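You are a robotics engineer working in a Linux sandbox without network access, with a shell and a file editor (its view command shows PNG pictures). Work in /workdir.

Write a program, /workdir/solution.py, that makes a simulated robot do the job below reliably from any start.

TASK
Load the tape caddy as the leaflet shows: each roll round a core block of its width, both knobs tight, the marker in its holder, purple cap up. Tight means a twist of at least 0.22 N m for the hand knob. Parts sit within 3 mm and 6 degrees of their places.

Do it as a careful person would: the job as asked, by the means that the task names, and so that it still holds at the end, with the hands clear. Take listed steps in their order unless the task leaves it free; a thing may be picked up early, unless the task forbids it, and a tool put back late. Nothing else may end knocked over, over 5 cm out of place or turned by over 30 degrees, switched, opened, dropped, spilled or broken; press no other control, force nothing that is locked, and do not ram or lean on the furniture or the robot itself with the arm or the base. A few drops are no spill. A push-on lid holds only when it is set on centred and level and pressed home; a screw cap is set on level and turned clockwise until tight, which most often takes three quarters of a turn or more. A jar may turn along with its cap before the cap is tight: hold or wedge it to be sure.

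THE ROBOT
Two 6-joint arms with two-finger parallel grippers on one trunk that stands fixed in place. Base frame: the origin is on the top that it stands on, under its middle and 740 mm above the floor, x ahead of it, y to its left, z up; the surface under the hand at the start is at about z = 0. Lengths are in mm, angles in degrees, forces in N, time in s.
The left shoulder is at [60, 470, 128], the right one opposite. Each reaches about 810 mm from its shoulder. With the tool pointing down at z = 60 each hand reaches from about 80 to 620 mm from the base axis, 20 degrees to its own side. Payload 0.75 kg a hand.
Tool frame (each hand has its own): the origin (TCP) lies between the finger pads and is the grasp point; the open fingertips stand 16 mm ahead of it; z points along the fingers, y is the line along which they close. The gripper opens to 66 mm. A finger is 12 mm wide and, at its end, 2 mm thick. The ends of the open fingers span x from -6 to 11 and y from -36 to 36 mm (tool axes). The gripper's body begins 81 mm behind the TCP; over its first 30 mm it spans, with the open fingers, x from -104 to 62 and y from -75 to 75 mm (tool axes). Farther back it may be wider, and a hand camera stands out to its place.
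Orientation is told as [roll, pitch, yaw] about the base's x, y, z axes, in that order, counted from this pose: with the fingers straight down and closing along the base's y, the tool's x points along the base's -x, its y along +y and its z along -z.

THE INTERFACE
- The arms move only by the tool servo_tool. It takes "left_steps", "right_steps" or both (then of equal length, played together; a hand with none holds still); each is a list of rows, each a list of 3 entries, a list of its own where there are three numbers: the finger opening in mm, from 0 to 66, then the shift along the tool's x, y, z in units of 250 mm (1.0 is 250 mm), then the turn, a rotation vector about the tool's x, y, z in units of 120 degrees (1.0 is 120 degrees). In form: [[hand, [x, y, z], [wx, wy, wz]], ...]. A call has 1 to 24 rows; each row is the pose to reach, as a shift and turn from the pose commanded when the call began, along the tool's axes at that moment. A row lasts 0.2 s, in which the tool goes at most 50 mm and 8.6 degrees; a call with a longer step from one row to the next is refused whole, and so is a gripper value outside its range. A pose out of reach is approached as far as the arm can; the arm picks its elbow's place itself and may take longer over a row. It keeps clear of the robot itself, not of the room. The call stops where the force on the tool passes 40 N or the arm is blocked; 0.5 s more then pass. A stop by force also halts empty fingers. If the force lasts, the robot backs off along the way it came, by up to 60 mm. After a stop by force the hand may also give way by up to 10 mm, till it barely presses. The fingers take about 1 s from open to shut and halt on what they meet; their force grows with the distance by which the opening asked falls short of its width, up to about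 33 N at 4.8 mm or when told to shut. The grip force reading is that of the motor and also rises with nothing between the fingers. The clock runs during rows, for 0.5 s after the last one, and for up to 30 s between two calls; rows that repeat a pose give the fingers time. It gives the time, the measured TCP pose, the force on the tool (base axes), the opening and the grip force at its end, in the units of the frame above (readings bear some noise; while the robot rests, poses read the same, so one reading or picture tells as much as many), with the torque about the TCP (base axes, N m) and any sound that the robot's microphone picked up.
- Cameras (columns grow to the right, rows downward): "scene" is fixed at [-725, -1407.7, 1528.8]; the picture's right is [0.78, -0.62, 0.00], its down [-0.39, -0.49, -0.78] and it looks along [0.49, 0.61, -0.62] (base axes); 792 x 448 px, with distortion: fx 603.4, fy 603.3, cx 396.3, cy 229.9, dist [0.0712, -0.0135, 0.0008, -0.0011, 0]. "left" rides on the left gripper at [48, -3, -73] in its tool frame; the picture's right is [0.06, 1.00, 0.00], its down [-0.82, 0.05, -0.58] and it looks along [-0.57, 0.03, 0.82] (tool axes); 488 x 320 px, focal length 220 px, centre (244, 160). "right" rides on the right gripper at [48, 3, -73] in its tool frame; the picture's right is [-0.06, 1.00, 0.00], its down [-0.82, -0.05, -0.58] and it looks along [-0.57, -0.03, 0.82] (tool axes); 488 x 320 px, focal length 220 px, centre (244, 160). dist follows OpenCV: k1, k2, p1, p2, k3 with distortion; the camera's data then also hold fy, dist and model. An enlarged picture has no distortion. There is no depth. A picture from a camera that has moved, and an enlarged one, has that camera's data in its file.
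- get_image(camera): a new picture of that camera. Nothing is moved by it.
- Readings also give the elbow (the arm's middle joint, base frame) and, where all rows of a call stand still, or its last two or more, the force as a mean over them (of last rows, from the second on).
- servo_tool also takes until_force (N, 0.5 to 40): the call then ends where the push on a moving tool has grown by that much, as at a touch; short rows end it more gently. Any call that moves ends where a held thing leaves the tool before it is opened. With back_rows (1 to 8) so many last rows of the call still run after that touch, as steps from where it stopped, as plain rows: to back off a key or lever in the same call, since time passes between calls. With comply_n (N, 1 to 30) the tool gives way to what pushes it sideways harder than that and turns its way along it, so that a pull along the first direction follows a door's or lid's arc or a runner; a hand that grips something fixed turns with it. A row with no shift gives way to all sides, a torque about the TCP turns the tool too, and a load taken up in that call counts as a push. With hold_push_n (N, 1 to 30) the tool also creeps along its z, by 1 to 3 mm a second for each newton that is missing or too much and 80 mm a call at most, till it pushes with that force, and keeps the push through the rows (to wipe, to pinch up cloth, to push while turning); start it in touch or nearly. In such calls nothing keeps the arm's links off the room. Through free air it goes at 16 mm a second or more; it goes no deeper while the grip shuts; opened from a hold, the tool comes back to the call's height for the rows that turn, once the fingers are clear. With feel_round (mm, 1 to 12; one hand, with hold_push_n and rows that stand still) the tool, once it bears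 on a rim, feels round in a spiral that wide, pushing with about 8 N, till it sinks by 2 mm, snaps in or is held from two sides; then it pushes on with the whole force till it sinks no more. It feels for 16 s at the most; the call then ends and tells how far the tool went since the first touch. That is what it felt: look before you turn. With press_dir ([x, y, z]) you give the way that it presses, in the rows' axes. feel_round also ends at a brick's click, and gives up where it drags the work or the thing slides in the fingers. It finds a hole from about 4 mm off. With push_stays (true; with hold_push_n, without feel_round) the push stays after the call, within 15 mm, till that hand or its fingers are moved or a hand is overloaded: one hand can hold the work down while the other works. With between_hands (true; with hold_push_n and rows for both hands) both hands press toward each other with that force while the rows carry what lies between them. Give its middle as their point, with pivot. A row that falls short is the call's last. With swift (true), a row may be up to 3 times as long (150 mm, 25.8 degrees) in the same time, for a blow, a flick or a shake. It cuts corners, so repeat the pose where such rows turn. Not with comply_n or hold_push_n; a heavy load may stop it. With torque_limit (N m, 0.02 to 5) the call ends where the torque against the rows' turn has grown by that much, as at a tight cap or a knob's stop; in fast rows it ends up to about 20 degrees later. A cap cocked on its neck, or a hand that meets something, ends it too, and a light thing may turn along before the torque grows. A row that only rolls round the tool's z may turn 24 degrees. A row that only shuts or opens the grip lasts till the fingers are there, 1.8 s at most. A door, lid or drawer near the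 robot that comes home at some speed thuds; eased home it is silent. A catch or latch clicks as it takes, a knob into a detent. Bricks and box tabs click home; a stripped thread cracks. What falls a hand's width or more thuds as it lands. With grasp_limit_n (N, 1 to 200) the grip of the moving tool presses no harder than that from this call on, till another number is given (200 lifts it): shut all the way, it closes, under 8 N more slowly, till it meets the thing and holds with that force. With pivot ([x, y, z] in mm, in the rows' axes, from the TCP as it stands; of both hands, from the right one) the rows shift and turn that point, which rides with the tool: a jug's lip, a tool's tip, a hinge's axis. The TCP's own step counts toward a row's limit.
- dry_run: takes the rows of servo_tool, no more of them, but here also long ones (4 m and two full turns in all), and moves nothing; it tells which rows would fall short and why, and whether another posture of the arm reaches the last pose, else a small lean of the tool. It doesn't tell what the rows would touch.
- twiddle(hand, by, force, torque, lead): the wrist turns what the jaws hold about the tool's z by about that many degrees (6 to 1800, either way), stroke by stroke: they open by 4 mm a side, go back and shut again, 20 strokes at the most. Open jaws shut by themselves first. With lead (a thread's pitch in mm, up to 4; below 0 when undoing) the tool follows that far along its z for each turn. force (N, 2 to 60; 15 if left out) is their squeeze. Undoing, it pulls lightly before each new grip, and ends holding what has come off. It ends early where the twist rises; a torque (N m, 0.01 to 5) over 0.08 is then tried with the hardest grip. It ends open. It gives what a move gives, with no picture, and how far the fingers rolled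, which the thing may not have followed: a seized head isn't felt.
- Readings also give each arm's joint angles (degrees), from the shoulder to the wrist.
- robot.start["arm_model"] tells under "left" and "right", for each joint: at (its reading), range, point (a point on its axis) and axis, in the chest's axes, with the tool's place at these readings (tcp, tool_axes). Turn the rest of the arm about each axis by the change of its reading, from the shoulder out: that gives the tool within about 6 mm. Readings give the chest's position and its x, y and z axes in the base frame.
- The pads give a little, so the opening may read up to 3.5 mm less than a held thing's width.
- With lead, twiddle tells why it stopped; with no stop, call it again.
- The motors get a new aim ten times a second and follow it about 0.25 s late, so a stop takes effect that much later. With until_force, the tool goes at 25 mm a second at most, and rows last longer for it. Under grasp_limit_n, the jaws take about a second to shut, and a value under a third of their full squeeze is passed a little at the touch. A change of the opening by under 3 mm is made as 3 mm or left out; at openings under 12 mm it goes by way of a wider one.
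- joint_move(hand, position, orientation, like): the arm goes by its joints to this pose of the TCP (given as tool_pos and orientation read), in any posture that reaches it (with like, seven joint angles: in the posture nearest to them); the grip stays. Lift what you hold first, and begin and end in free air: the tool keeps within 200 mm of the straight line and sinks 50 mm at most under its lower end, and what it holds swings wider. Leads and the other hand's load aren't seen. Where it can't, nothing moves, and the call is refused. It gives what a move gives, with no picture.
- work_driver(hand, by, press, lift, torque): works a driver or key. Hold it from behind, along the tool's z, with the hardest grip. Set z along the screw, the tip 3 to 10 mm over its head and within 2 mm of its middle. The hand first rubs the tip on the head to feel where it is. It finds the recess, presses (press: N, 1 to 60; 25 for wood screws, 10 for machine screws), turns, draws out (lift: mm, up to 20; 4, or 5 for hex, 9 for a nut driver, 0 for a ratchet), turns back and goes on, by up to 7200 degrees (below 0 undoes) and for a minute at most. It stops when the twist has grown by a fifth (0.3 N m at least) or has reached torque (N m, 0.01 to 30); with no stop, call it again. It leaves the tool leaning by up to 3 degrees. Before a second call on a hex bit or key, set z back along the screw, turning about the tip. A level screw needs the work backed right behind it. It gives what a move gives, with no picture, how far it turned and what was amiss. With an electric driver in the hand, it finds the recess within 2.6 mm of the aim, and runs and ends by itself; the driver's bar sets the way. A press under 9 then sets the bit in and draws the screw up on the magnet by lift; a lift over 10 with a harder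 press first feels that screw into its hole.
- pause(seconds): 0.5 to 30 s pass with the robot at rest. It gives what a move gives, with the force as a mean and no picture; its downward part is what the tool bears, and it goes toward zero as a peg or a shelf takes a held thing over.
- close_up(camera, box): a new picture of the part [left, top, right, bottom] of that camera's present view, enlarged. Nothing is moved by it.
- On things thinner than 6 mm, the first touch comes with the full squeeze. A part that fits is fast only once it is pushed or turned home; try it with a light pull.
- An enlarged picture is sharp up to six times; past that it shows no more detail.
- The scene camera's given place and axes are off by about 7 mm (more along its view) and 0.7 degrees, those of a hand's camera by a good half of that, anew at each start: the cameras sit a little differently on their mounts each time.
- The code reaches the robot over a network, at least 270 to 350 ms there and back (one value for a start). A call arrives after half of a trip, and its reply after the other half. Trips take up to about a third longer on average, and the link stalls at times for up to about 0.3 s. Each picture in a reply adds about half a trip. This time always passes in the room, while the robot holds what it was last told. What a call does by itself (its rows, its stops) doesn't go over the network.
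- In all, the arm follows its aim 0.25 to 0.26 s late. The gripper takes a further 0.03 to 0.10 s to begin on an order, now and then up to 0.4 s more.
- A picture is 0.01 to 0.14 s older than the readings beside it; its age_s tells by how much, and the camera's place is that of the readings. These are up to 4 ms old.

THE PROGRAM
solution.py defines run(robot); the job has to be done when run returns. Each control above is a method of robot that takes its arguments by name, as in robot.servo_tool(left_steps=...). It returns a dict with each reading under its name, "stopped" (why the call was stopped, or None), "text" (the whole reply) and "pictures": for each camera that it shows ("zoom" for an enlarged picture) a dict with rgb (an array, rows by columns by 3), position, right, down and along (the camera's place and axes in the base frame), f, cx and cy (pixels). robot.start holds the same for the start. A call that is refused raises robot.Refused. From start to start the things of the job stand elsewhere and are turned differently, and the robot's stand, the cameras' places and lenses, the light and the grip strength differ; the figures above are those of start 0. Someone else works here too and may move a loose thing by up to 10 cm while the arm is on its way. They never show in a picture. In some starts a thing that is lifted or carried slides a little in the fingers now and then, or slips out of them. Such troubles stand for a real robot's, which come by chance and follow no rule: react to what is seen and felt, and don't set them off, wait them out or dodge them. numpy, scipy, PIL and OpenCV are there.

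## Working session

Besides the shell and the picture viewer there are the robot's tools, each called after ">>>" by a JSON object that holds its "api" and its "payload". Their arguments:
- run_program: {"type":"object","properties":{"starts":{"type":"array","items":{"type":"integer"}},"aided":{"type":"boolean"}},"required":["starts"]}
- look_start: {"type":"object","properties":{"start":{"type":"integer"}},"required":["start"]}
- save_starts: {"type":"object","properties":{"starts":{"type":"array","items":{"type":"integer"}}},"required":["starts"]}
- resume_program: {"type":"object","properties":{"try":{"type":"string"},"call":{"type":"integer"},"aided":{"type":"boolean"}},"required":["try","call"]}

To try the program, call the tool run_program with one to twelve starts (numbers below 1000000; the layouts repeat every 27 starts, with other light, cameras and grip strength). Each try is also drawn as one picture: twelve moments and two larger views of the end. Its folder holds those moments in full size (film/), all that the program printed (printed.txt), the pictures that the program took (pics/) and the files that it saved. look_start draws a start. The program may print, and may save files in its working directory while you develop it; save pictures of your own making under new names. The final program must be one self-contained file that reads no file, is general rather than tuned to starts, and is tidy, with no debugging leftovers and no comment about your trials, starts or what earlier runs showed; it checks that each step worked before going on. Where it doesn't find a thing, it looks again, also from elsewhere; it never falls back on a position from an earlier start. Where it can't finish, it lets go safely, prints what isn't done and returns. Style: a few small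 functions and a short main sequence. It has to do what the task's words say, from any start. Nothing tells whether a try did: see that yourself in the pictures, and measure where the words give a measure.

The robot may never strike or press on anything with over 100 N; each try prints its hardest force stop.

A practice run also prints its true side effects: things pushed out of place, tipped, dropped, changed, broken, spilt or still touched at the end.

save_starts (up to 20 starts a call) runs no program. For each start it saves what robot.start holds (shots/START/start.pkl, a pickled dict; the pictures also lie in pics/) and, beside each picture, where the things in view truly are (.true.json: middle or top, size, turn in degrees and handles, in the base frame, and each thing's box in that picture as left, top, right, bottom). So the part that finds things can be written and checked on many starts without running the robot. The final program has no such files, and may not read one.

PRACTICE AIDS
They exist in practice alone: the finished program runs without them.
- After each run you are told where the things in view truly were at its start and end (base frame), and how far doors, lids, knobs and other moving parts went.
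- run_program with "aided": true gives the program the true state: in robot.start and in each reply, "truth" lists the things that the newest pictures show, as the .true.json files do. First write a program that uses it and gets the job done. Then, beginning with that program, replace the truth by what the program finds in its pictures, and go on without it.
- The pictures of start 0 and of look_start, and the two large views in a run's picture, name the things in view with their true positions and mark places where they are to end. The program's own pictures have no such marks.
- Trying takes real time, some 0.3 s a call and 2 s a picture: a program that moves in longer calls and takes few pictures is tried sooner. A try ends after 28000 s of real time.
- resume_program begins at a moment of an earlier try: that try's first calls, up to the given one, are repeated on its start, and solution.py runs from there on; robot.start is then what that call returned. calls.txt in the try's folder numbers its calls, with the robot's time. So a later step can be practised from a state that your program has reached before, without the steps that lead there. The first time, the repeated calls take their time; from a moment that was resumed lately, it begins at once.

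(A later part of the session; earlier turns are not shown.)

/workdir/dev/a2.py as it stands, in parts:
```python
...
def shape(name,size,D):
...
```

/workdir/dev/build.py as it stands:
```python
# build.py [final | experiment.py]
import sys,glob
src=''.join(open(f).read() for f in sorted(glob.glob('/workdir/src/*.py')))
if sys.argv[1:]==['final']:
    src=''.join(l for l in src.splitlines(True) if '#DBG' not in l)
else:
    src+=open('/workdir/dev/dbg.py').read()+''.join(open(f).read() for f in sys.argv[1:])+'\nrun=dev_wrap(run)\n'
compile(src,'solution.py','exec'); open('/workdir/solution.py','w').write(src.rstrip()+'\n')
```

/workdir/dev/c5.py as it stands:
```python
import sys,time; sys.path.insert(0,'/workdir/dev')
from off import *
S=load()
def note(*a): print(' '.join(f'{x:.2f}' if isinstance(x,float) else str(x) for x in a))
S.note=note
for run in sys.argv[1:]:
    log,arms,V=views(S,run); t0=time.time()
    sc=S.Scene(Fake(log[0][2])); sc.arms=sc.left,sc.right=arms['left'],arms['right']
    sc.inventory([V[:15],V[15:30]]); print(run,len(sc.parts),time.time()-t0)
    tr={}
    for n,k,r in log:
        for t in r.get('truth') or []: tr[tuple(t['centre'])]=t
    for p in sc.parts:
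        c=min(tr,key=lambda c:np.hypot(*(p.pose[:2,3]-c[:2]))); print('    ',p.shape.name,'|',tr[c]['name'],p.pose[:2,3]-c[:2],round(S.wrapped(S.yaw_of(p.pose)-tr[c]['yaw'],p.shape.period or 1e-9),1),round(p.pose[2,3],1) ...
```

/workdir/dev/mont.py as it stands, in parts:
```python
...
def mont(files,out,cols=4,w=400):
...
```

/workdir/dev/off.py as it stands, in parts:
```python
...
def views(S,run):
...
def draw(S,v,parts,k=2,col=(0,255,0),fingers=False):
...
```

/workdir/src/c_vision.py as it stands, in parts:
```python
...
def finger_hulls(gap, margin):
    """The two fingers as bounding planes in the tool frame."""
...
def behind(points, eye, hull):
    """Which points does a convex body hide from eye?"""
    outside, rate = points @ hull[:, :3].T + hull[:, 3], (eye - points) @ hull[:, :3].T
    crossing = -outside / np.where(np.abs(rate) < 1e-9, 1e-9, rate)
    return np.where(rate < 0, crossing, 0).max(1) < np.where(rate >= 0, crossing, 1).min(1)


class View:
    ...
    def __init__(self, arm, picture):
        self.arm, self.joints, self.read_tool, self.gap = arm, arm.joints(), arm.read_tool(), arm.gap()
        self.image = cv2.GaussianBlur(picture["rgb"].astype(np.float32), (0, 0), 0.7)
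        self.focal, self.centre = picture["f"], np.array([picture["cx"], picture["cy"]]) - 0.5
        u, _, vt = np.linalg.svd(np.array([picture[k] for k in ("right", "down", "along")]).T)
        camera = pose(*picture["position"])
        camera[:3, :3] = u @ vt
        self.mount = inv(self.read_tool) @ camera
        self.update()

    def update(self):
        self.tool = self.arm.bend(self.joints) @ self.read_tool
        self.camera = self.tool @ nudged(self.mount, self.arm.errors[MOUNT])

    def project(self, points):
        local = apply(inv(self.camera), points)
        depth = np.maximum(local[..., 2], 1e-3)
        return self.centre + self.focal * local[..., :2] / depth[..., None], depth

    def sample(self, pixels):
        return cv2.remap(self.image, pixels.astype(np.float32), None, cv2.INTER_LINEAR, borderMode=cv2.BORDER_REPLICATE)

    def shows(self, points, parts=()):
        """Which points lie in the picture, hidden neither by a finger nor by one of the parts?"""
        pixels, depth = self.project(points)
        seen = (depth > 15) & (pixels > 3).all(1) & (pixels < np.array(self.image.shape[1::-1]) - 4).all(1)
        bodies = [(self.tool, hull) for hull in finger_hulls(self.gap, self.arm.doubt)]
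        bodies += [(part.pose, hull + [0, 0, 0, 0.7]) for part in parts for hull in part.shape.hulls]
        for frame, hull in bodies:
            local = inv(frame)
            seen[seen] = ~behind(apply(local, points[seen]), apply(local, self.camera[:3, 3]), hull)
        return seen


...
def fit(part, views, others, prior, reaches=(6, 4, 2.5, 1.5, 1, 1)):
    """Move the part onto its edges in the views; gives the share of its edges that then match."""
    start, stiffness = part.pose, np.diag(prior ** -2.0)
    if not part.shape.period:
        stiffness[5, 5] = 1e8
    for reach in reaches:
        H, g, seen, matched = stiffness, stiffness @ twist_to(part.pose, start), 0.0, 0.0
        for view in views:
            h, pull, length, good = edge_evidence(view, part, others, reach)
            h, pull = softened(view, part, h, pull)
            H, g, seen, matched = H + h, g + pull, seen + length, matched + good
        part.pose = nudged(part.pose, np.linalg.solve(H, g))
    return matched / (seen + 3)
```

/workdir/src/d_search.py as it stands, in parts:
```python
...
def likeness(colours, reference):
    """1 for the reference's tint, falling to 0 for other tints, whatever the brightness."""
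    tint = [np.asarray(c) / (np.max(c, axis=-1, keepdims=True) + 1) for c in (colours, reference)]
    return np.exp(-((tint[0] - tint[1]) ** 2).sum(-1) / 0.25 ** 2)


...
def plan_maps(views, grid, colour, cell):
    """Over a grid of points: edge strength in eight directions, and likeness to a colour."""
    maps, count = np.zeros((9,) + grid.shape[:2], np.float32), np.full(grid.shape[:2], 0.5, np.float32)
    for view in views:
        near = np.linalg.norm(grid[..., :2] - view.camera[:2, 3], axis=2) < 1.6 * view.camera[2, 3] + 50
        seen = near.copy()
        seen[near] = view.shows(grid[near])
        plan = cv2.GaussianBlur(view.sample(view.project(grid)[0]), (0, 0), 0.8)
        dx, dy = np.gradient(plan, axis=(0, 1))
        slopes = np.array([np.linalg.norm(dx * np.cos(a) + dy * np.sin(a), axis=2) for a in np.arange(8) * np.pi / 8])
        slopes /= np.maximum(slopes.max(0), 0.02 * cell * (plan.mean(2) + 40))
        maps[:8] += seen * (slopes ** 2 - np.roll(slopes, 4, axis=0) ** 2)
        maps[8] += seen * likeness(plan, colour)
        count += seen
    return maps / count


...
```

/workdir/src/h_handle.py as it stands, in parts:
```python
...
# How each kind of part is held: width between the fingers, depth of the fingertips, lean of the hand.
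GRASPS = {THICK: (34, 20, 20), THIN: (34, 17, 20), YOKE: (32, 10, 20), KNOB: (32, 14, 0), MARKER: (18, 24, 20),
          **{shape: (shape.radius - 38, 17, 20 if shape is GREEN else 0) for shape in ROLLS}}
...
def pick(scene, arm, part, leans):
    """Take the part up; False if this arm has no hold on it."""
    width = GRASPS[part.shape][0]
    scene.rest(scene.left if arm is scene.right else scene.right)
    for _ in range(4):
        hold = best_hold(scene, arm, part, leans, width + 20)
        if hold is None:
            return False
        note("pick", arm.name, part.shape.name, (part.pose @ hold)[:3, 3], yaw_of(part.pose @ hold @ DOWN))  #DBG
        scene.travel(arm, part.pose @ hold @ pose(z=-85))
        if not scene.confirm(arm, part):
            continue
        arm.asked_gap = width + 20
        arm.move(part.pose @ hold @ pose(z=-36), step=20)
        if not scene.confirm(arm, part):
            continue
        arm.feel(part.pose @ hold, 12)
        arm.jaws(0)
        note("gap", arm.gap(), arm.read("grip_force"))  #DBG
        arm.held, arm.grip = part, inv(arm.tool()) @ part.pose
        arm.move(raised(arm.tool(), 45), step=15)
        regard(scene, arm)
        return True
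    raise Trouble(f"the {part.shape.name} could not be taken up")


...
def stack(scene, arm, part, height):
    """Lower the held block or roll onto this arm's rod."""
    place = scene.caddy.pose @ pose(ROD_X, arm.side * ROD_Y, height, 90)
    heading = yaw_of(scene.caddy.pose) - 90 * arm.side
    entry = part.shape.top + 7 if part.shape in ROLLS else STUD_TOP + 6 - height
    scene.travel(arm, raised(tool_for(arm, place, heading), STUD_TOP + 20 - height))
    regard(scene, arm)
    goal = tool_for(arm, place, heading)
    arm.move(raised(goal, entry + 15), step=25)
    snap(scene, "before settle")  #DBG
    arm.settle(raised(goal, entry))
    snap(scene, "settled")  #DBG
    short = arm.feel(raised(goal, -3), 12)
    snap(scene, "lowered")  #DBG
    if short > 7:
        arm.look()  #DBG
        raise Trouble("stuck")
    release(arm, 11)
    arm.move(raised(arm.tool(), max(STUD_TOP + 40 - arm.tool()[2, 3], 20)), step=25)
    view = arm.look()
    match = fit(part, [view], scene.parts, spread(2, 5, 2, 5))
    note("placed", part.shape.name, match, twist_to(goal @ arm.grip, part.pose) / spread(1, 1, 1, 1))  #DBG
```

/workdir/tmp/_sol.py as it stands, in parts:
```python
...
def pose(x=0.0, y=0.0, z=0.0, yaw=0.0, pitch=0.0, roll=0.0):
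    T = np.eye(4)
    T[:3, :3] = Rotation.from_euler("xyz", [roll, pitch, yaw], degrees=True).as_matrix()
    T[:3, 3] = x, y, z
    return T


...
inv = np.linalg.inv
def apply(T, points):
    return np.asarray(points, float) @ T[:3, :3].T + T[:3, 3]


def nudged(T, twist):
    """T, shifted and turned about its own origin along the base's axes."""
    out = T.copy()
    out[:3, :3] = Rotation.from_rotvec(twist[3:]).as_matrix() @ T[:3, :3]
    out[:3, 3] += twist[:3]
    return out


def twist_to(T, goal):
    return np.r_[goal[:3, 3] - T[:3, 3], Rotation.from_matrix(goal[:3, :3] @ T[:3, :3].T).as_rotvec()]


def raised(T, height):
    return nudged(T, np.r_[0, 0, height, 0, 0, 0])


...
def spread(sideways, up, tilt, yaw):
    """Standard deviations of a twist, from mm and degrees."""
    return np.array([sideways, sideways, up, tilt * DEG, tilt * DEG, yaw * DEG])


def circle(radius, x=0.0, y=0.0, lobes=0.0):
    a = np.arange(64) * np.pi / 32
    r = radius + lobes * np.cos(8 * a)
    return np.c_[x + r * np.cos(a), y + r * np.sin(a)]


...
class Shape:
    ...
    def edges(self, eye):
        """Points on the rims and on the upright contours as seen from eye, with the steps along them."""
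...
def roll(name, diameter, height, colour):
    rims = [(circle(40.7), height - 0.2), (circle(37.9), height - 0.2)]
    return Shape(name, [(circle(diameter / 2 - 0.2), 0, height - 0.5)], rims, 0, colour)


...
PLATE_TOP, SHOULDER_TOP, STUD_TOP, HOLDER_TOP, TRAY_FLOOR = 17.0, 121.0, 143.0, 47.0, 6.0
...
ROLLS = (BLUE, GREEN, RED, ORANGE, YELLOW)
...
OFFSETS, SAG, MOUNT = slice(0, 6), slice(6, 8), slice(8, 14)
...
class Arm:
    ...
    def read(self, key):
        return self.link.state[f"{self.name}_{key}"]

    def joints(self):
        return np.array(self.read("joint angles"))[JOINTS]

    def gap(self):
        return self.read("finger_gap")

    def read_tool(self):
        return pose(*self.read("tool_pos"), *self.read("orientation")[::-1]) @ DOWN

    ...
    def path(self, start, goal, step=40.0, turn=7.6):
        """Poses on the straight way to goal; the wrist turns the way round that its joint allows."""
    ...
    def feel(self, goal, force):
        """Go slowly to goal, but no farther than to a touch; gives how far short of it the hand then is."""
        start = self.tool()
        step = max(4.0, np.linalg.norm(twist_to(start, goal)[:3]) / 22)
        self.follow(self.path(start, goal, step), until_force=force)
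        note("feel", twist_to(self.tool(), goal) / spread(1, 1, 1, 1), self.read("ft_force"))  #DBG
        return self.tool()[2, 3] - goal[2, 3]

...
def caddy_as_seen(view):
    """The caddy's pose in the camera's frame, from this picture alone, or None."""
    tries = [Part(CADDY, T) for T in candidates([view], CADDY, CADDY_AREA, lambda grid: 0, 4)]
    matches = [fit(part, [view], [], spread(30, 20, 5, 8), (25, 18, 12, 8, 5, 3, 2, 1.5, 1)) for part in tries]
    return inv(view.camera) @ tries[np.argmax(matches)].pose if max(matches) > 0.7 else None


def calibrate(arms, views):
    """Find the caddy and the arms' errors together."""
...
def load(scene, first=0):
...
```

```bash
cd /workdir && python3 - <<'EOF'
s=open('src/c_vision.py').read()
s=s.replace('''    outside, rate = points @ hull[:, :3].T + hull[:, 3], (eye - points) @ hull[:, :3].T
    crossing = -outside / np.where(np.abs(rate) < 1e-9, 1e-9, rate)
    return np.where(rate < 0, crossing, 0).max(1) < np.where(rate >= 0, crossing, 1).min(1)
''','''    outside = hull[:, :3] @ points.T + hull[:, 3:]
    rate = hull[:, :3] @ eye[:, None] + hull[:, 3:] - outside
    crossing = -outside / np.where(np.abs(rate) < 1e-9, 1e-9, rate)
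    return np.where(rate < 0, crossing, 0).max(0) < np.where(rate >= 0, crossing, 1).min(0)
''')
s=s.replace('''        self.arm, self.joints, self.read_tool, self.gap = arm, arm.joints(), arm.read_tool(), arm.gap()
''','''        self.arm, self.joints, self.read_tool, self.gap = arm, arm.joints(), arm.read_tool(), arm.gap()
''')
s=s.replace('''        self.camera = self.tool @ nudged(self.mount, self.arm.errors[MOUNT])
''','''        self.camera = self.tool @ nudged(self.mount, self.arm.errors[MOUNT])
        self.fingers = finger_hulls(self.gap, self.arm.doubt)
''')
s=s.replace('''        bodies = [(self.tool, hull) for hull in finger_hulls(self.gap, self.arm.doubt)]
        bodies += [(part.pose, hull + [0, 0, 0, 0.7]) for part in parts for hull in part.shape.hulls]
        for frame, hull in bodies:
            local = inv(frame)
            seen[seen] = ~behind(apply(local, points[seen]), apply(local, self.camera[:3, 3]), hull)
''','''        hulls = [hull @ inv(self.tool) for hull in self.fingers]
        hulls += [hull @ inv(part.pose) + [0, 0, 0, 0.7] for part in parts for hull in part.shape.hulls]
        for hull in hulls:
            if seen.any():
                seen[seen] = ~behind(points[seen], self.camera[:3, 3], hull)
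''')
open('src/c_vision.py','w').write(s)
s=open('src/d_search.py').read()
a=s.index('    for view in views:'); b=s.index('    return maps / count')
s=s[:a]+'''    for view in views:
        near = np.abs(grid[..., :2] - view.camera[:2, 3]).max(2) < 1.3 * view.camera[2, 3] + 30
        if min(near.any(0).sum(), near.any(1).sum()) < 4:
            continue
        box = tuple(slice(index.min(), index.max() + 1) for index in np.nonzero(near))
        coarse = grid[box][::2, ::2]
        seen = view.shows(coarse.reshape(-1, 3)).reshape(coarse.shape[:2])
        seen = cv2.resize(seen.astype(np.uint8), grid[box].shape[1::-1], interpolation=cv2.INTER_NEAREST) > 0
        plan = cv2.GaussianBlur(view.sample(view.project(grid[box])[0]), (0, 0), 0.8)
        dx, dy = (slope[seen].T for slope in np.gradient(plan, axis=(0, 1)))
        slopes = np.array([((dx * np.cos(a) + dy * np.sin(a)) ** 2).sum(0) for a in np.arange(8) * np.pi / 8])
        slopes /= np.maximum(slopes.max(0), (0.02 * cell * (plan[seen].mean(1) + 40)) ** 2)
        maps[:, box[0], box[1]][:, seen] += np.vstack([slopes - np.roll(slopes, 4, axis=0), likeness(plan[seen], colour)])
        count[box] += seen
'''+s[b:]
open('src/d_search.py','w').write(s)

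s=open('src/h_handle.py').read()
s=s.replace('''        arm.feel(part.pose @ hold, 12)
''','''        if arm.feel(part.pose @ hold @ pose(z=-9), 12) < 6:
            arm.feel(part.pose @ hold, 12)
''')
s=s.replace('''    short = arm.feel(raised(goal, -3), 12)
''','''    hand_room = goal[2, 3] + 81 / -goal[2, 2] - STUD_TOP
    short = arm.feel(raised(goal, -3 if part.shape in ROLLS else max(-3, 4 - hand_room)), 12)
''').replace('THIN: (34, 17, 20)','THIN: (34, 15, 20)')
s=s.replace("    match = fit(part, [view], scene.parts, spread(2, 5, 2, 5))\n","    part.pose = goal @ arm.grip\n    match = fit(part, [view], scene.parts, spread(2, 5, 2, 5))\n")
open('src/h_handle.py','w').write(s)
EOF
python3 dev/c5.py runs/008_start12 | grep -v '|' | cut -c1-100; python3 dev/build.py
```

```text
found orange tape [496.1  254.17   5.77] 0.00 0.90 [217.62 118.41  45.64]
found green tape [315.66 362.12   5.84] -0.00 0.89 [ 67.6  137.21  79.38]
found blue tape [267.01 237.98   6.26] -0.00 0.88 [ 75.36 102.9  163.12]
found red tape [447.96 371.41   5.84] -0.00 0.88 [180.24  78.33  59.68]
found thick core block [ 509.25 -237.69    5.55] -90.59 0.81 [219.31 178.69 121.23]
found thin core block [ 373.87 -237.37    5.54] -90.42 0.77 [222.49 185.68 123.54]
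found thin core block [ 441.26 -237.02    5.87] -90.83 0.76 [227.76 184.03 121.64]
found yellow tape [381.8  246.37   5.6 ] 0.00 0.75 [221.13 178.6   43.72]
found thick core block [ 146.87 -239.28   -0.29] -69.86 0.73 [226.28 183.5  123.21]
found hand knob [ 133.23 -350.2    -0.24] 2.75 0.70 [217.73 100.34  87.38]
found thick core block [ 278.36 -245.38    5.57] 57.31 0.67 [230.55 187.33 124.87]
found yoke [ 345.13 -318.9     5.67] -0.30 0.59 [77.23 73.08 65.44]
found hand knob [ 299.64 -461.16   -0.14] 7.31 0.56 [230.6  110.87  99.71]
found marker [ 502.23 -381.76    5.87] -0.00 0.52 [141.5  100.73 167.83]
left [ 0.7   0.24 -0.1  -1.94 -0.51  4.29  0.09 -0.04] [ 4.05  0.86 -1.39] [-0.1  -0.17 -0.11]
right [-0.2  -0.22  0.16  0.46 -0.47 -1.46  0.24 -0.  ] [ 2.4  -0.25 -0.2 ] [ 0.03 -0.04 -0.05]
caddy [388.07 -14.85   0.  ] -0.43
runs/008_start12 17 25.171796560287476
```

>>> {"api": "run_program", "payload": {"starts": [0,2], "aided": true}}

```text
start 0: the program ran to its end; ended at 779 s after 474 calls; force stops 1, the hardest at 42 N; side effects: none; picture: runs/010_start0/film.png
truly, at the start (base frame, mm): caddy base middle [378.0, 0.0, 72.0], turned -90.0 degrees; thick core block middle [382.0, -480.0, 25.0], turned 97.0 degrees; blue court tape middle [263.0, 240.0, 31.0], turned -90.0 degrees; thin core block middle [446.0, -235.0, 19.0], turned -90.0 degrees; green court tape middle [320.0, 360.0, 19.0], turned -90.0 degrees; thick core block middle [310.0, -235.0, 31.0], turned -90.0 degrees; red court tape middle [453.0, 360.0, 31.0], turned -90.0 degrees; thick core block middle [514.0, -235.0, 31.0], turned -90.0 degrees; orange court tape middle [493.0, 240.0, 31.0], turned -90.0 degrees; thin core block middle [378.0, -235.0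, 19.0], turned -90.0 degrees; yellow court tape middle [378.0, 240.0, 19.0], turned -90.0 degrees; carrying yoke middle [366.0, -318.0, 13.0], turned -4.0 degrees; chalk marker middle [508.0, -380.0, 65.0], turned -90.0 degrees; hand knob middle [155.0, -257.0, 11.0], turned 79.0 degrees; parts tray middle [378.0, -300.0, 13.0], turned -90.0 degrees; parts tray middle [378.0, 300.0, 8.0], turned -90.0 degrees
truly, at the end (base frame, mm): caddy base middle [378.0, 0.0, 72.0], turned -90.0 degrees; thick core block middle [396.0, 74.0, 93.0], turned -91.0 degrees; blue court tape middle [397.0, 74.0, 43.0], turned -119.0 degrees; thin core block middle [396.0, -74.0, 31.0], turned -91.0 degrees; green court tape middle [396.0, -75.0, 31.0], turned -134.0 degrees; red court tape middle [396.0, 74.0, 93.0], turned -150.0 degrees; thick core block middle [397.0, -75.0, 68.0], turned -90.0 degrees; orange court tape middle [210.0, -1.0, 25.0], turned -149.0 degrees; thin core block middle [397.0, -75.0, 106.0], turned -90.0 degrees; yellow court tape middle [211.0, -5.0, 63.0], turned -105.0 degrees; carrying yoke middle [366.0, -318.0, 13.0], turned -4.0 degrees; chalk marker middle [508.0, -380.0, 65.0], turned -90.0 degrees; hand knob middle [155.0, -257.0, 11.0], turned 79.0 degrees; hand knob middle [152.0, -330.0, 11.0], turned 163.0 degrees; parts tray middle [378.0, 300.0, 8.0], turned -90.0 degrees; parts tray middle [378.0, -300.0, 13.0], turned -90.0 degrees
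^^^^^^^^^^^
  File "solution.py", line 851, in fetch
    if arm.side * part.pose[1, 3] > -110 and pick(scene, arm, part, [GRASPS[part.shape][2]]):
                                             ~~~~^^^^^^^^^^^^^^^^^^^^^^^^^^^^^^^^^^^^^^^^^^^
  File "solution.py", line 807, in pick
    if not scene.confirm(arm, part):
           ~~~~~~~~~~~~~^^^^^^^^^^^
  File "solution.py", line 712, in confirm
    self.search(arm, part)
    ~~~~~~~~~~~^^^^^^^^^^^
  File "solution.py", line 728, in search
    raise Trouble(f"the {part.shape.name} was not found")
<run_path>.Trouble: the yellow tape was not found

start 2: the program ran to its end; ended at 354 s after 205 calls; force stops 0; side effects: caddy green is still touched; caddy base is still touched; picture: runs/010_start2/film.png
truly, at the start (base frame, mm): caddy base middle [390.0, -11.0, 72.0], turned -90.0 degrees; thick core block middle [141.0, -246.0, 25.0], turned 66.0 degrees; blue court tape middle [256.0, 245.0, 31.0], turned -93.0 degrees; thin core block middle [446.0, -235.0, 19.0], turned -90.0 degrees; green court tape middle [319.0, 361.0, 19.0], turned -93.0 degrees; thick core block middle [310.0, -235.0, 31.0], turned -90.0 degrees; red court tape middle [452.0, 354.0, 31.0], turned -93.0 degrees; thick core block middle [514.0, -235.0, 31.0], turned -90.0 degrees; orange court tape middle [486.0, 232.0, 31.0], turned -93.0 degrees; thin core block middle [378.0, -235.0, 19.0], turned -90.0 degrees; yellow court tape middle [371.0, 239.0, 19.0], turned -93.0 degrees; carrying yoke middle [311.0, -327.0, 13.0], turned 177.0 degrees; chalk marker middle [508.0, -380.0, 65.0], turned -90.0 degrees; hand knob middle [213.0, -446.0, 11.0], turned -47.0 degrees; hand knob middle [155.0, -375.0, 11.0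], turned -100.0 degrees; parts tray middle [378.0, -300.0, 13.0], turned -90.0 degrees
truly, at the end (base frame, mm): caddy base middle [390.0, -11.0, 72.0], turned -90.0 degrees; thick core block middle [408.0, 64.0, 43.0], turned 89.0 degrees; blue court tape middle [408.0, 64.0, 43.0], turned -116.0 degrees; thin core block middle [408.0, -86.0, 31.0], turned -89.0 degrees; green court tape middle [407.0, -86.0, 37.0], turned -137.0 degrees; thick core block middle [310.0, -235.0, 31.0], turned -90.0 degrees; red court tape middle [452.0, 354.0, 31.0], turned -93.0 degrees; thick core block middle [514.0, -235.0, 31.0], turned -90.0 degrees; orange court tape middle [486.0, 232.0, 31.0], turned -93.0 degrees; thin core block middle [378.0, -235.0, 19.0], turned -90.0 degrees; yellow court tape middle [371.0, 239.0, 19.0], turned -93.0 degrees; carrying yoke middle [311.0, -327.0, 13.0], turned 177.0 degrees; chalk marker middle [508.0, -380.0, 65.0], turned -90.0 degrees; hand knob middle [213.0, -446.0, 11.0], turned -47.0 degrees; hand knob middle [155.0, -375.0, 11.0], turned -100.0 degrees; parts tray middle [378.0, -300.0, 13.0], turned -90.0 degrees
Traceback (most recent call last):
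  File "solution.py", line 933, in run
    try: fn(rb)
         ~~^^^^
  File "solution.py", line 912, in run
    load(scene)
    ~~~~^^^^^^^
  File "solution.py", line 906, in load
    stack(scene, arm, part, PLATE_TOP + height)
    ~~~~~^^^^^^^^^^^^^^^^^^^^^^^^^^^^^^^^^^^^^^
  File "solution.py", line 877, in stack
    raise Trouble("stuck")
<run_path>.Trouble: stuck
```

```bash
cd /workdir && f(){ grep -v -E 'found|SNAP (bef|sett|low)|confirm .* 0\.[789]' $1/out.txt | sed -E 's/stopped in row ([0-9]+) \(.* hand\): the force on the tool changed by as much as was asked; the commanded pose now lies on the row.s line, as far along as the tool got/TOUCH r\1/' | cut -c1-150; }; f runs/010_start0 | sed -n '/step 2/,$p' | head -150; f runs/010_start2 | sed -n '/step 2/,/Traceback/p'
```

```text
[154 263] SNAP step 2
[158 268] pick left blue tape [222.82 216.17  54.76] -58.58
[164 277] feel [ 0.34  1.1   0.84 -0.07 -0.19  0.28] [-0.4, 0.8, 1.9]
[165 278] feel [ 0.23  1.13 -0.45 -0.06 -0.21  0.32] [-0.3, -0.9, 2.9]
[166 280] gap 13.20 33.10
[168 282] regard blue tape 0.96 [ 1.63 -0.54 -0.08  0.04 -0.28  0.  ] 13.20
[172 287] regard blue tape 0.94 [-0.55 -0.17  0.08  0.11 -0.22 -0.  ] 13.20
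[174 292]   settle [ 1.03  0.78 -7.93  0.61  0.61  0.09]
[175 294]   settle [-0.34  0.67  0.17  0.3   0.12 -0.09]
[176 298] feel [-0.04  0.15 -6.24 -0.17 -0.   -0.38] [-2.9, 3.0, 6.4]
[180 304] placed blue tape 0.97 [-0.3   0.1   1.59 -0.5   0.56  0.  ]
[180 304] SNAP step 3
[182 304] pick left green tape [295.67 320.69  29.54] -30.78
[188 314] feel [ 1.68  0.54  0.35 -0.23  0.05  0.  ] [0.5, -0.5, 3.1]
[189 315] feel [-0.27  1.25 -0.21  0.24 -0.03  0.14] [1.6, -1.7, 2.6]
[190 317] gap 13.60 33.10
[192 319] regard green tape 0.97 [ 0.67 -1.13 -0.21  0.11 -0.76  0.  ] 13.60
[197 328] feel [-1.08  0.13 -2.96  0.36 -0.01 -0.15] [-0.6, -1.6, 5.3]
[203 337] pick right green tape [161.99   8.76  23.05] 75.29
[209 348] feel [ 0.95  4.26  4.1   0.59 -0.11 -0.19] [0.2, -5.4, 1.7]
[210 349] feel [ 0.2   0.04 -0.46  0.06 -0.13  0.14] [-1.7, -5.0, 1.9]
[211 350] gap 14.30 33.00
[213 352] regard green tape 0.90 [ 0.15 -0.06 -1.03  0.11 -0.09 -0.04] 14.30
[216 357] regard green tape 0.92 [ 0.15  0.27 -0.02 -0.12 -0.04  0.05] 14.30
[218 362]   settle [ 0.74 -1.96 -0.28 -0.07  0.21 -0.43]
[219 364]   settle [-0.91  0.81  0.1  -0.07 -0.05  0.26]
[220 366]   settle [-0.61  0.7   0.39 -0.08 -0.06  0.16]
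[221 369]   settle [ 0.85  0.12  0.16  0.22 -0.25 -0.21]
[222 371]   settle [ 0.47  0.72  1.68  0.13 -0.06  0.06]
[223 374]   settle [-0.34 -0.2  -1.36 -0.26  0.23  0.17]
[224 376] feel [ 0.19 -1.08 -3.74  0.09  0.09 -0.18] [-0.6, -0.1, 4.1]
[228 382] placed green tape 0.95 [-0.82  0.36  1.23  0.53  0.19 -0.  ]
[228 382] SNAP step 4
[230 382] pick right thick core block [ 374.92 -481.5    45.55] -83.77
[236 395] feel [ 0.37 -0.73 -1.08  0.39  0.22  0.01] [1.2, 1.2, 3.5]
[237 396] feel [-0.68 -0.15  0.31 -0.24  0.17 -0.09] [0.6, -0.1, 2.1]
[238 398] gap 33.00 33.20
[240 400] regard thick core block 0.91 [ 0.09  1.1  -0.1   0.01 -0.3  -0.24] 33.00
[243 410] stopped right TOUCH r6 [205.37   1.54  44.63] [-0.6, -1.0, 0.3]
[243 410] feel [ 0.24 -1.41 -4.32 -0.55  0.07 -0.18] [-0.6, -1.0, 0.3]
[249 418] pick left thick core block [204.81   3.87  45.24] -89.82
[255 428] feel [ 0.39 -1.7   2.   -0.31 -0.34 -0.03] [-0.2, 1.0, 2.8]
[256 429] feel [ 0.82 -2.47  1.33 -0.3  -0.16 -0.07] [-0.9, 4.6, 0.7]
[257 431] gap 33.20 32.80
[259 432] regard thick core block 0.92 [-0.84 -0.27  0.23 -0.1  -0.37  0.11] 33.20
[263 438] regard thick core block 0.90 [ 0.14 -0.33 -0.16 -0.02  0.08 -0.06] 33.20
[265 442]   settle [-2.83  0.58 -5.11  0.61  0.79 -0.04]
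[266 445]   settle [-0.53  1.14 -0.73 -0.2  -0.12 -0.2 ]
[267 447]   settle [ 0.89  0.91  0.98 -0.11 -0.32  0.08]
[268 450]   settle [-1.91 -1.55  0.89  0.2   0.14 -0.08]
[269 452]   settle [ 1.38  0.11  1.28 -0.1  -0.13  0.02]
[270 454]   settle [ 0.67 -0.18 -0.73  0.1   0.15 -0.19]
[271 460] feel [ 0.25 -0.85 -4.   -0.15 -0.29  0.51] [-2.3, 5.8, 6.6]
[275 465] placed thick core block 0.95 [ 0.17  1.24  0.95 -0.3  -0.3  -0.92]
[275 465] SNAP step 5
[279 470] pick right thick core block [ 508.91 -239.85   50.79] 89.74
[284 477] confirm thick core block 0.64 [-0.37  1.26 -0.47 -0.01 -0.   -0.09]
[285 480] feel [-0.87 -0.35  0.54 -0.01  0.02 -0.13] [1.2, -0.4, 2.5]
[286 481] feel [ 0.4   0.54 -0.34  0.09 -0.17  0.1 ] [-0.1, -0.6, 2.3]
[287 483] gap 33.00 33.00
[289 484] regard thick core block 0.84 [ 0.13  1.46  0.52  0.17 -0.07 -0.4 ] 33.00
[292 488] regard thick core block 0.86 [-0.53  0.36 -0.38 -0.41 -1.28 -0.05] 33.00
[294 493]   settle [-3.79  0.64 -5.13  0.05  0.54  0.77]
[295 495]   settle [-0.39 -0.08 -0.48 -0.09  0.25 -0.14]
[296 500] feel [ 1.19 -1.27 -3.91 -0.52 -0.03 -0.34] [-0.2, -1.8, 7.2]
[300 505] placed thick core block 0.91 [ 0.03 -1.08  2.94 -0.33  0.08  0.18]
[300 505] SNAP step 6
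[304 510] pick left red tape [432.26 319.92  54.76] -26.47
[310 519] feel [-0.47  1.45 -0.54 -0.03  0.08 -0.15] [0.3, 0.4, 2.9]
[311 520] feel [0.99 1.1  0.76 0.03 0.14 0.39] [1.0, 0.1, 2.1]
[312 522] gap 11.00 33.00
[314 524] regard red tape 0.94 [ 1.69 -1.55  0.47 -0.12 -0.69  0.  ] 11.00
[318 530] regard red tape 0.94 [ 0.25 -0.16 -0.22  0.13  0.15  0.  ] 11.00
[320 534]   settle [-0.11 -0.46 -7.57  0.54  0.56  0.05]
[321 537]   settle [ 0.81 -0.57 -0.88  0.22 -0.04  0.38]
[322 539]   settle [-0.29 -0.16  0.5  -0.17 -0.01 -0.23]
[323 543] feel [ 0.24  0.53 -3.99  0.14  0.07 -0.27] [1.1, -0.5, 8.5]
[327 548] placed red tape 0.98 [-0.19 -0.19  1.37 -0.19  0.27 -0.  ]
[327 548] SNAP step 7
[329 548] pick left orange tape [469.42 199.96  54.64] -29.08
[335 558] feel [ 0.44  0.16  0.16  0.05 -0.16  0.02] [1.5, 0.5, 2.6]
[336 560] feel [-0.21  0.58  0.67  0.11 -0.08  0.15] [1.2, -1.1, 3.0]
[337 561] gap 12.10 32.90
[339 563] regard orange tape 0.92 [ 1.35 -0.44  0.19  0.09 -0.68  0.01] 11.90
[344 575] feel [-1.07  0.96 -2.91  0.18 -0.24  0.07] [1.1, -2.1, 5.5]
[350 584] pick right orange tape [163.45  10.13  48.5 ] 75.09
[356 594] feel [  0.15  -2.31 -14.95  -1.23   0.34  -0.14] [0.1, -0.4, 2.2]
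[357 595] gap 0.00 26.00
[359 597] regard orange tape 0.36 [ 2.06 -0.57  1.81  2.23  3.25  0.02] 0.00
[362 602] regard orange tape 0.22 [-0.68 -0.64  2.93 -1.54 -2.91 -0.02] 0.00
[364 606]   settle [-0.5   1.35 -7.33 -0.51  0.51  0.08]
[365 608]   settle [-0.3  -0.52 -0.49  0.07  0.08 -0.05]
[366 612] feel [-0.3  -1.56 -1.17  0.08  0.09  0.15] [0.0, 0.7, 2.4]
[370 617] placed orange tape 0.26 [-0.75 -1.29 -5.04 -2.24 -0.33  0.  ]
[370 617] SNAP step 8
[372 617] pick right thin core block [ 373.05 -240.     30.84] 89.66
[378 626] feel [-0.53 -2.08 -0.52 -0.1   0.2   0.01] [0.1, 0.1, 2.4]
[379 628] feel [-0.16  0.17  2.16  0.08 -0.18  0.37] [-2.5, -0.6, 0.8]
[380 629] gap 32.80 33.20
[382 631] regard thin core block 0.90 [-0.7   0.56  0.61 -0.14 -0.98 -0.1 ] 32.80
[386 636] regard thin core block 0.86 [ 0.13  0.33 -0.39 -1.04 -0.53 -0.1 ] 32.80
[388 641]   settle [-2.2  -0.03 -0.43  0.28  0.01  0.39]
[389 643]   settle [ 1.12 -0.65 -0.72 -0.23  0.11 -0.28]
[390 645]   settle [-0.88 -0.25  0.56  0.06 -0.09  0.05]
[391 648]   settle [ 0.61  0.15  0.96 -0.13  0.11  0.02]
[392 652] feel [ 0.87 -0.83 -3.8  -0.09  0.06 -0.21] [-0.6, -1.5, 9.6]
[396 656] placed thin core block 0.91 [-0.05 -0.23  1.31  0.12  0.12 -0.08]
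[396 656] SNAP step 9
[400 661] pick left yellow tape [333.84 225.02  29.27] -71.75
[406 670] feel [ 0.07 -1.31  0.41 -0.46 -0.3  -0.08] [0.5, 0.0, 3.0]
[407 672] feel [-1.08 -0.82  0.56  0.3   0.02 -0.23] [1.2, -0.9, 2.1]
[408 673] gap 12.80 33.70
[410 675] regard yellow tape 0.64 [-0.81  1.92  1.01 -1.34 -4.93  0.05] 12.80
[415 684] stopped left stopped in row 2 (left hand): the force on the tool passed its limit at 42 N (the readings are from after the stop); the comman
[415 684] feel [ -2.2    7.25 -47.28   2.91   0.3   -0.26] [0.4, -2.3, 2.0]
[421 693] pick right yellow tape [164.43   3.15  23.5 ] 75.07
[424 699] confirm yellow tape 0.22 [-1.04 -0.14  0.1  -0.   -0.    0.  ]
[474 778] Traceback (most recent call last):
  File "solution.py", line 933, in run
    try: fn(rb)
         ~~^^^^
  File "solution.py", line 912, in run
    load(scene)
    ~~~~^^^^^^^
  File "solution.py", line 905, in load
    fetch(scene, arm, part)
    ~~~~~^^^^^^^^^^^^^^^^^^
  File "solution.py", line 851, in fetch
    if arm.side * part.pose[1, 3] > -110 and pick(scene, arm, part, [GRASPS[part.shape][2]]):
                                             ~~~~^^^^^^^^^^^^^^^^^^^^^^^^^^^^^^^^^^^^^^^^^^^
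  File "solution.py", line 807, in pick
    if not scene.confirm(arm, part):
           ~~~~~~~~~~~~~^^^^^^^^^^^
  File "solution.py", line 712, in confirm
    self.search(arm, part)
    ~~~~~~~~~~~^^^^^^^^^^^
  File "solution.py", line 728, in search

[140 253] SNAP step 2
[144 257] pick left blue tape [212.54 222.02  54.57] -63.42
[150 266] feel [ 0.73  0.75 -0.19  0.11 -0.16  0.25] [0.0, -1.8, 3.3]
[151 268] feel [ 0.68  1.   -1.    0.18 -0.07  0.26] [-0.3, -0.3, 2.0]
[152 270] gap 13.50 29.10
[154 271] regard blue tape 0.94 [ 1.7  -0.88 -0.25 -0.08 -0.45 -0.  ] 13.50
[157 276] regard blue tape 0.94 [ 0.07 -0.16 -0.59  0.24 -0.37 -0.  ] 13.50
[159 281]   settle [ -1.43  -2.03 -14.09   1.15   1.2    0.51]
[160 283]   settle [-0.57  0.54  1.61  0.01 -0.02 -0.21]
[161 287] feel [-0.36  1.24 -6.19  0.49  0.3  -1.11] [-1.2, 0.4, 7.6]
[165 293] placed blue tape 0.96 [-0.38 -0.69  0.8  -0.4   0.75  0.  ]
[165 293] SNAP step 3
[167 293] pick left green tape [292.77 320.16  29.39] -31.43
[173 303] feel [-0.29 -0.05  0.59 -0.14 -0.14 -0.13] [-0.4, 0.3, 2.5]
[174 304] feel [ 0.04 -0.19 -0.53  0.03  0.12 -0.02] [0.9, -0.3, 2.2]
[175 306] gap 13.90 29.10
[177 308] regard green tape 0.94 [ 1.94 -0.31 -0.75 -0.13 -0.47 -0.  ] 13.90
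[181 317] stopped left TOUCH r6 [161.02  -2.17  23.88] [-0.6, 4.7, 0.7]
[181 317] feel [-0.65  0.19 -3.93 -0.14 -0.19 -0.17] [-0.6, 4.7, 0.7]
[187 326] pick right green tape [161.47   8.8   23.05] 75.45
[193 336] feel [ 0.73  1.97  2.99  0.6   0.01 -0.06] [-1.0, -4.5, 0.8]
[194 337] feel [-0.85  0.03 -0.08 -0.17 -0.16  0.3 ] [-0.9, -4.6, 2.1]
[195 339] gap 14.50 29.20
[197 340] regard green tape 0.87 [ 1.28 -0.48 -0.42  0.3   0.15 -0.1 ] 14.50
[201 346] regard green tape 0.87 [ 0.44  0.18  0.83 -0.5  -2.98  0.14] 14.20
[203 351]   settle [-0.19  0.69  0.45  0.29  0.04  0.09]
[204 354] stopped right TOUCH r9 [356.52 -89.15  48.03] [-1.9, -3.7, -0.8]
[204 354] feel [  1.08   0.88 -10.29   0.46  -0.36   0.09] [-1.9, -3.7, -0.8]
[205 354] Traceback (most recent call last):
```

```bash
cd /workdir && cat >> dev/dbg.py <<'EOF'
def show(view,parts,label):
    import os; os.makedirs('ov',exist_ok=True); k=2
    im=cv2.resize(np.clip(view.image[:,:,::-1],0,255).astype(np.uint8),None,fx=k,fy=k,interpolation=cv2.INTER_CUBIC)
    for p in parts:
        X=apply(p.pose,p.shape.edges(apply(inv(p.pose),view.camera[:3,3]))[0]); X=X[view.shows(X,parts)]
        for u in view.project(X)[0]: cv2.circle(im,(int((u[0]+.5)*k),int((u[1]+.5)*k)),1,(255,0,255),-1)
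    cv2.imwrite(f'ov/{_link[0].n:04d}_{label}.jpg',im)
EOF
python3 - <<'EOF'
import pickle,cv2,glob,numpy as np,sys,os
sys.path.insert(0,'/workdir/dev'); from mont import mont
log=pickle.load(open('/workdir/runs/010_start0/log.pkl','rb'))
for i in (351,352,353,355,356): 
    t=log[i][2]['text']; print(i,log[i][0],[l for l in t.split('\n') if not l.startswith(('left_','chest','right_ft','right_g','right_el'))])
def pic(run,n):
    log=pickle.load(open(f'/workdir/runs/{run}/log.pkl','rb'))
    fs=[f for f in sorted(glob.glob(f'/workdir/runs/{run}/pics/*.png'),key=lambda f:int(os.path.basename(f).split('_')[0])) if '/000_' not in f]
    idx=[i for i,l in enumerate(log) if l[0]=='get_image']
    return fs[idx.index(n)]
mont([pic('010_start0',n) for n in (168,172,213,216,410,355)]+[pic('010_start2',n) for n in (197,201,205)],'/workdir/tmp/m.png',3,600)
EOF
```

```text
351 servo_tool ['t: 587.4', 'right_tool_pos: [159.1, 15.9, 262.5]', 'right_orientation: [-0.2, -2.0, 73.1]', 'right_finger_gap: 44.0', 'right_joint angles: [78.6, 32.4, 0.0, 35.5, -0.5, 110.2, 5.4]', "right joints allow a turn about the tool's z of: [170.0, -180.0]"]
352 servo_tool ['t: 589.2', 'right_tool_pos: [165.8, 19.0, 126.4]', 'right_orientation: [-0.1, -0.8, 73.1]', 'right_finger_gap: 44.0', 'right_joint angles: [77.9, 29.5, 0.0, 67.0, -0.2, 82.8, 4.7]', "right joints allow a turn about the tool's z of: [170.0, -180.0]"]
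353 get_image ['taken']
355 get_image ['taken']
356 servo_tool ['t: 593.7', 'right_tool_pos: [161.9, 19.1, 76.0]', 'right_orientation: [0.2, -3.3, 73.5]', 'right_finger_gap: 31.9', 'right_joint angles: [78.3, 29.6, 0.0, 76.7, 0.0, 70.4, 4.7]', "right joints allow a turn about the tool's z of: [170.0, -180.0]"]
```

View /workdir/tmp/m.png

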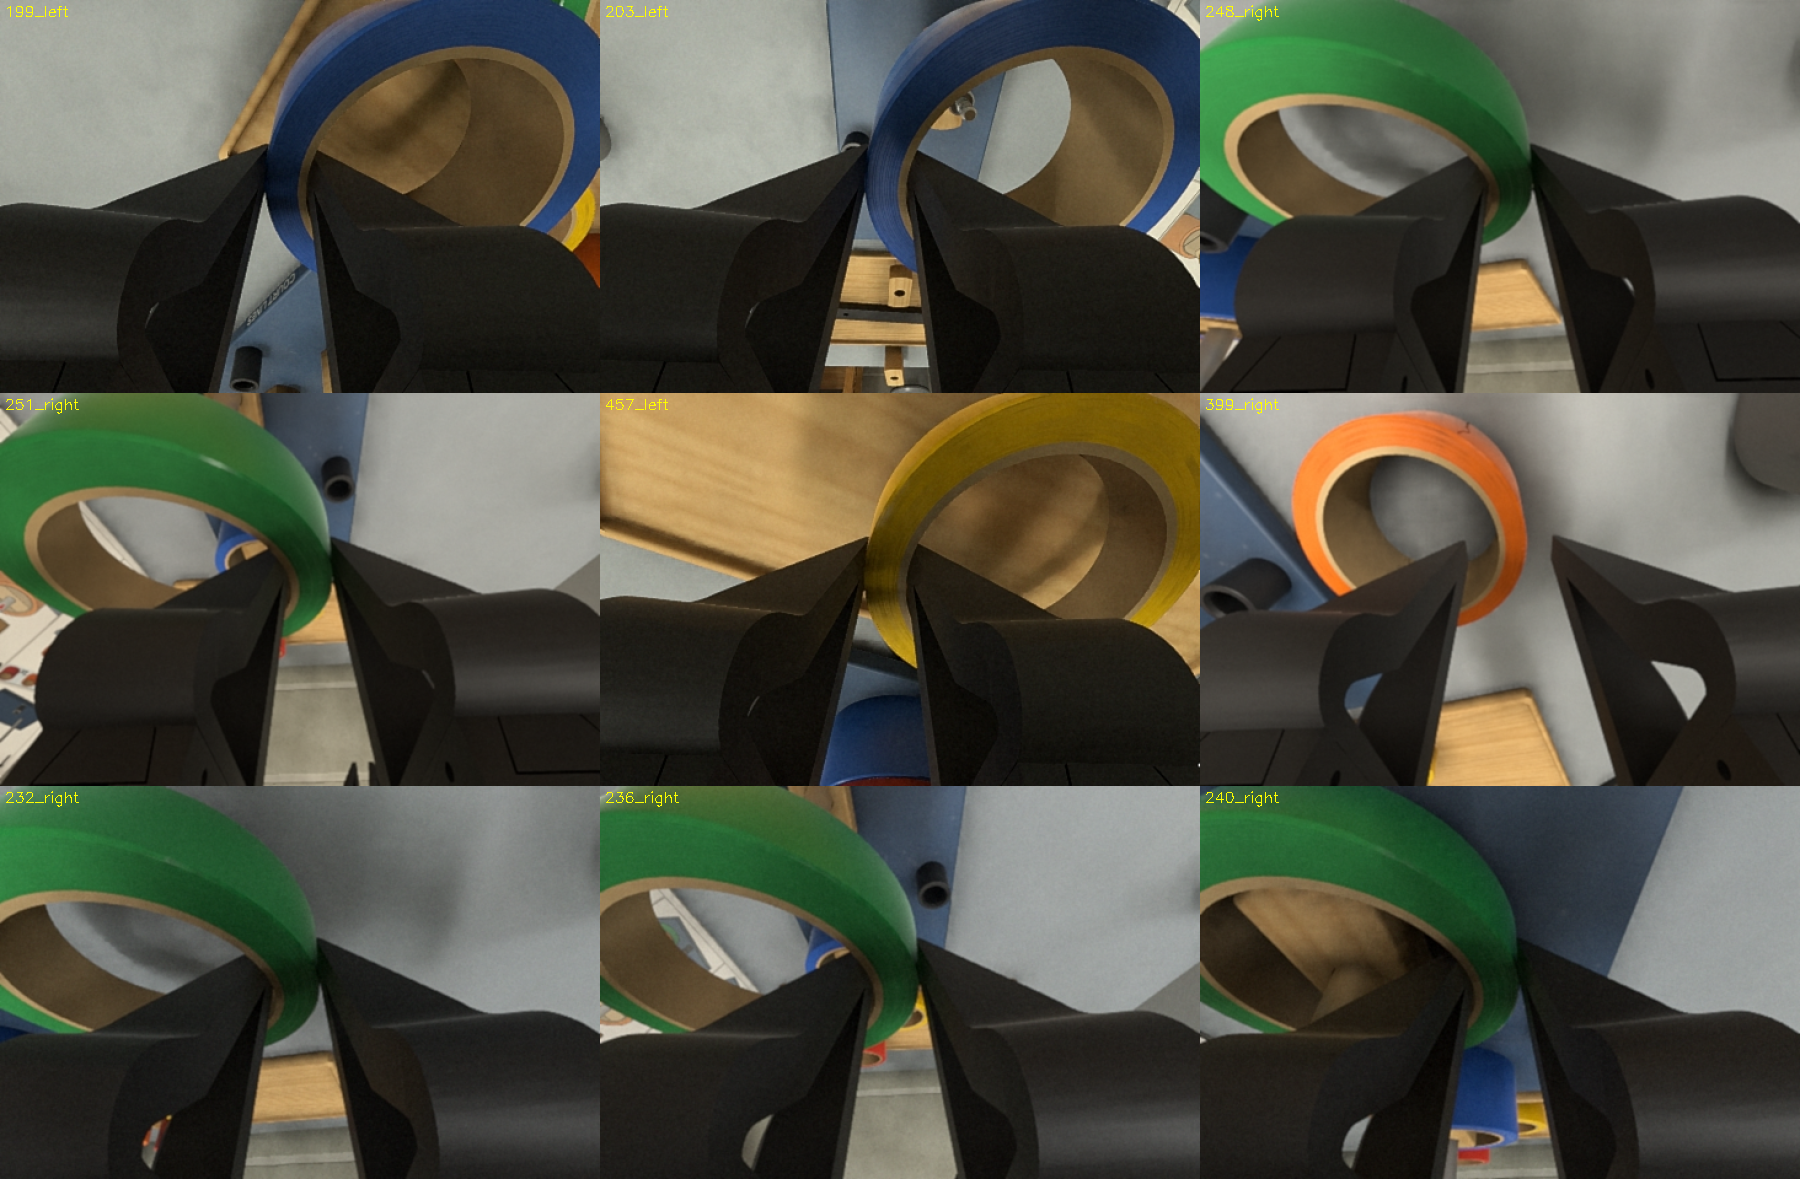

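```bash
cd /workdir && cat > dev/c6.py <<'EOF'
import sys,time; sys.path.insert(0,'/workdir/dev')
from off import *
S=load(); run=sys.argv[1]
log,arms,V=views(S,run); A=list(arms.values()); C=V[:8]+V[15:23]
for v in V[:8]:
    T=S.caddy_as_seen(v); print(None if T is None else S.twist_to(np.eye(4),v.camera@T)/S.spread(1,1,1,1))
caddy=S.calibrate(A,C)
for a in A: print(a.name,a.errors[:8]/S.DEG,a.errors[8:11],a.errors[11:]/S.DEG)
mont([draw(S,V[i],[caddy]) for i in (0,6,7,5)],'tmp/m.png',2,900)
EOF
python3 dev/c6.py runs/008_start12
```

```text
[386.35 -19.95   7.52  -0.11  -0.39  -1.77]
[390.71 -18.93   0.88  -0.65  -0.22  -1.79]
[388.84 -16.03   0.06  -0.47  -0.11  -1.84]
[386.91 -15.9    0.7   -0.47  -0.09  -1.82]
[387.31 -15.39  -0.88  -0.55   0.55  -1.49]
[389.39 -16.55   0.9   -0.57   0.03  -1.93]
None
[384.18 -23.54   7.91  -1.6    0.46  -2.71]
left [ 1.05  0.42 -0.29 -1.96 -0.33  4.   -0.03 -0.02] [ 5.02  0.35 -0.65] [-0.15 -0.3  -0.16]
right [-0.46 -1.63  1.15  0.73 -0.58 -1.16  0.63  0.02] [0.27 2.26 2.91] [ 0.1   0.31 -0.09]
```

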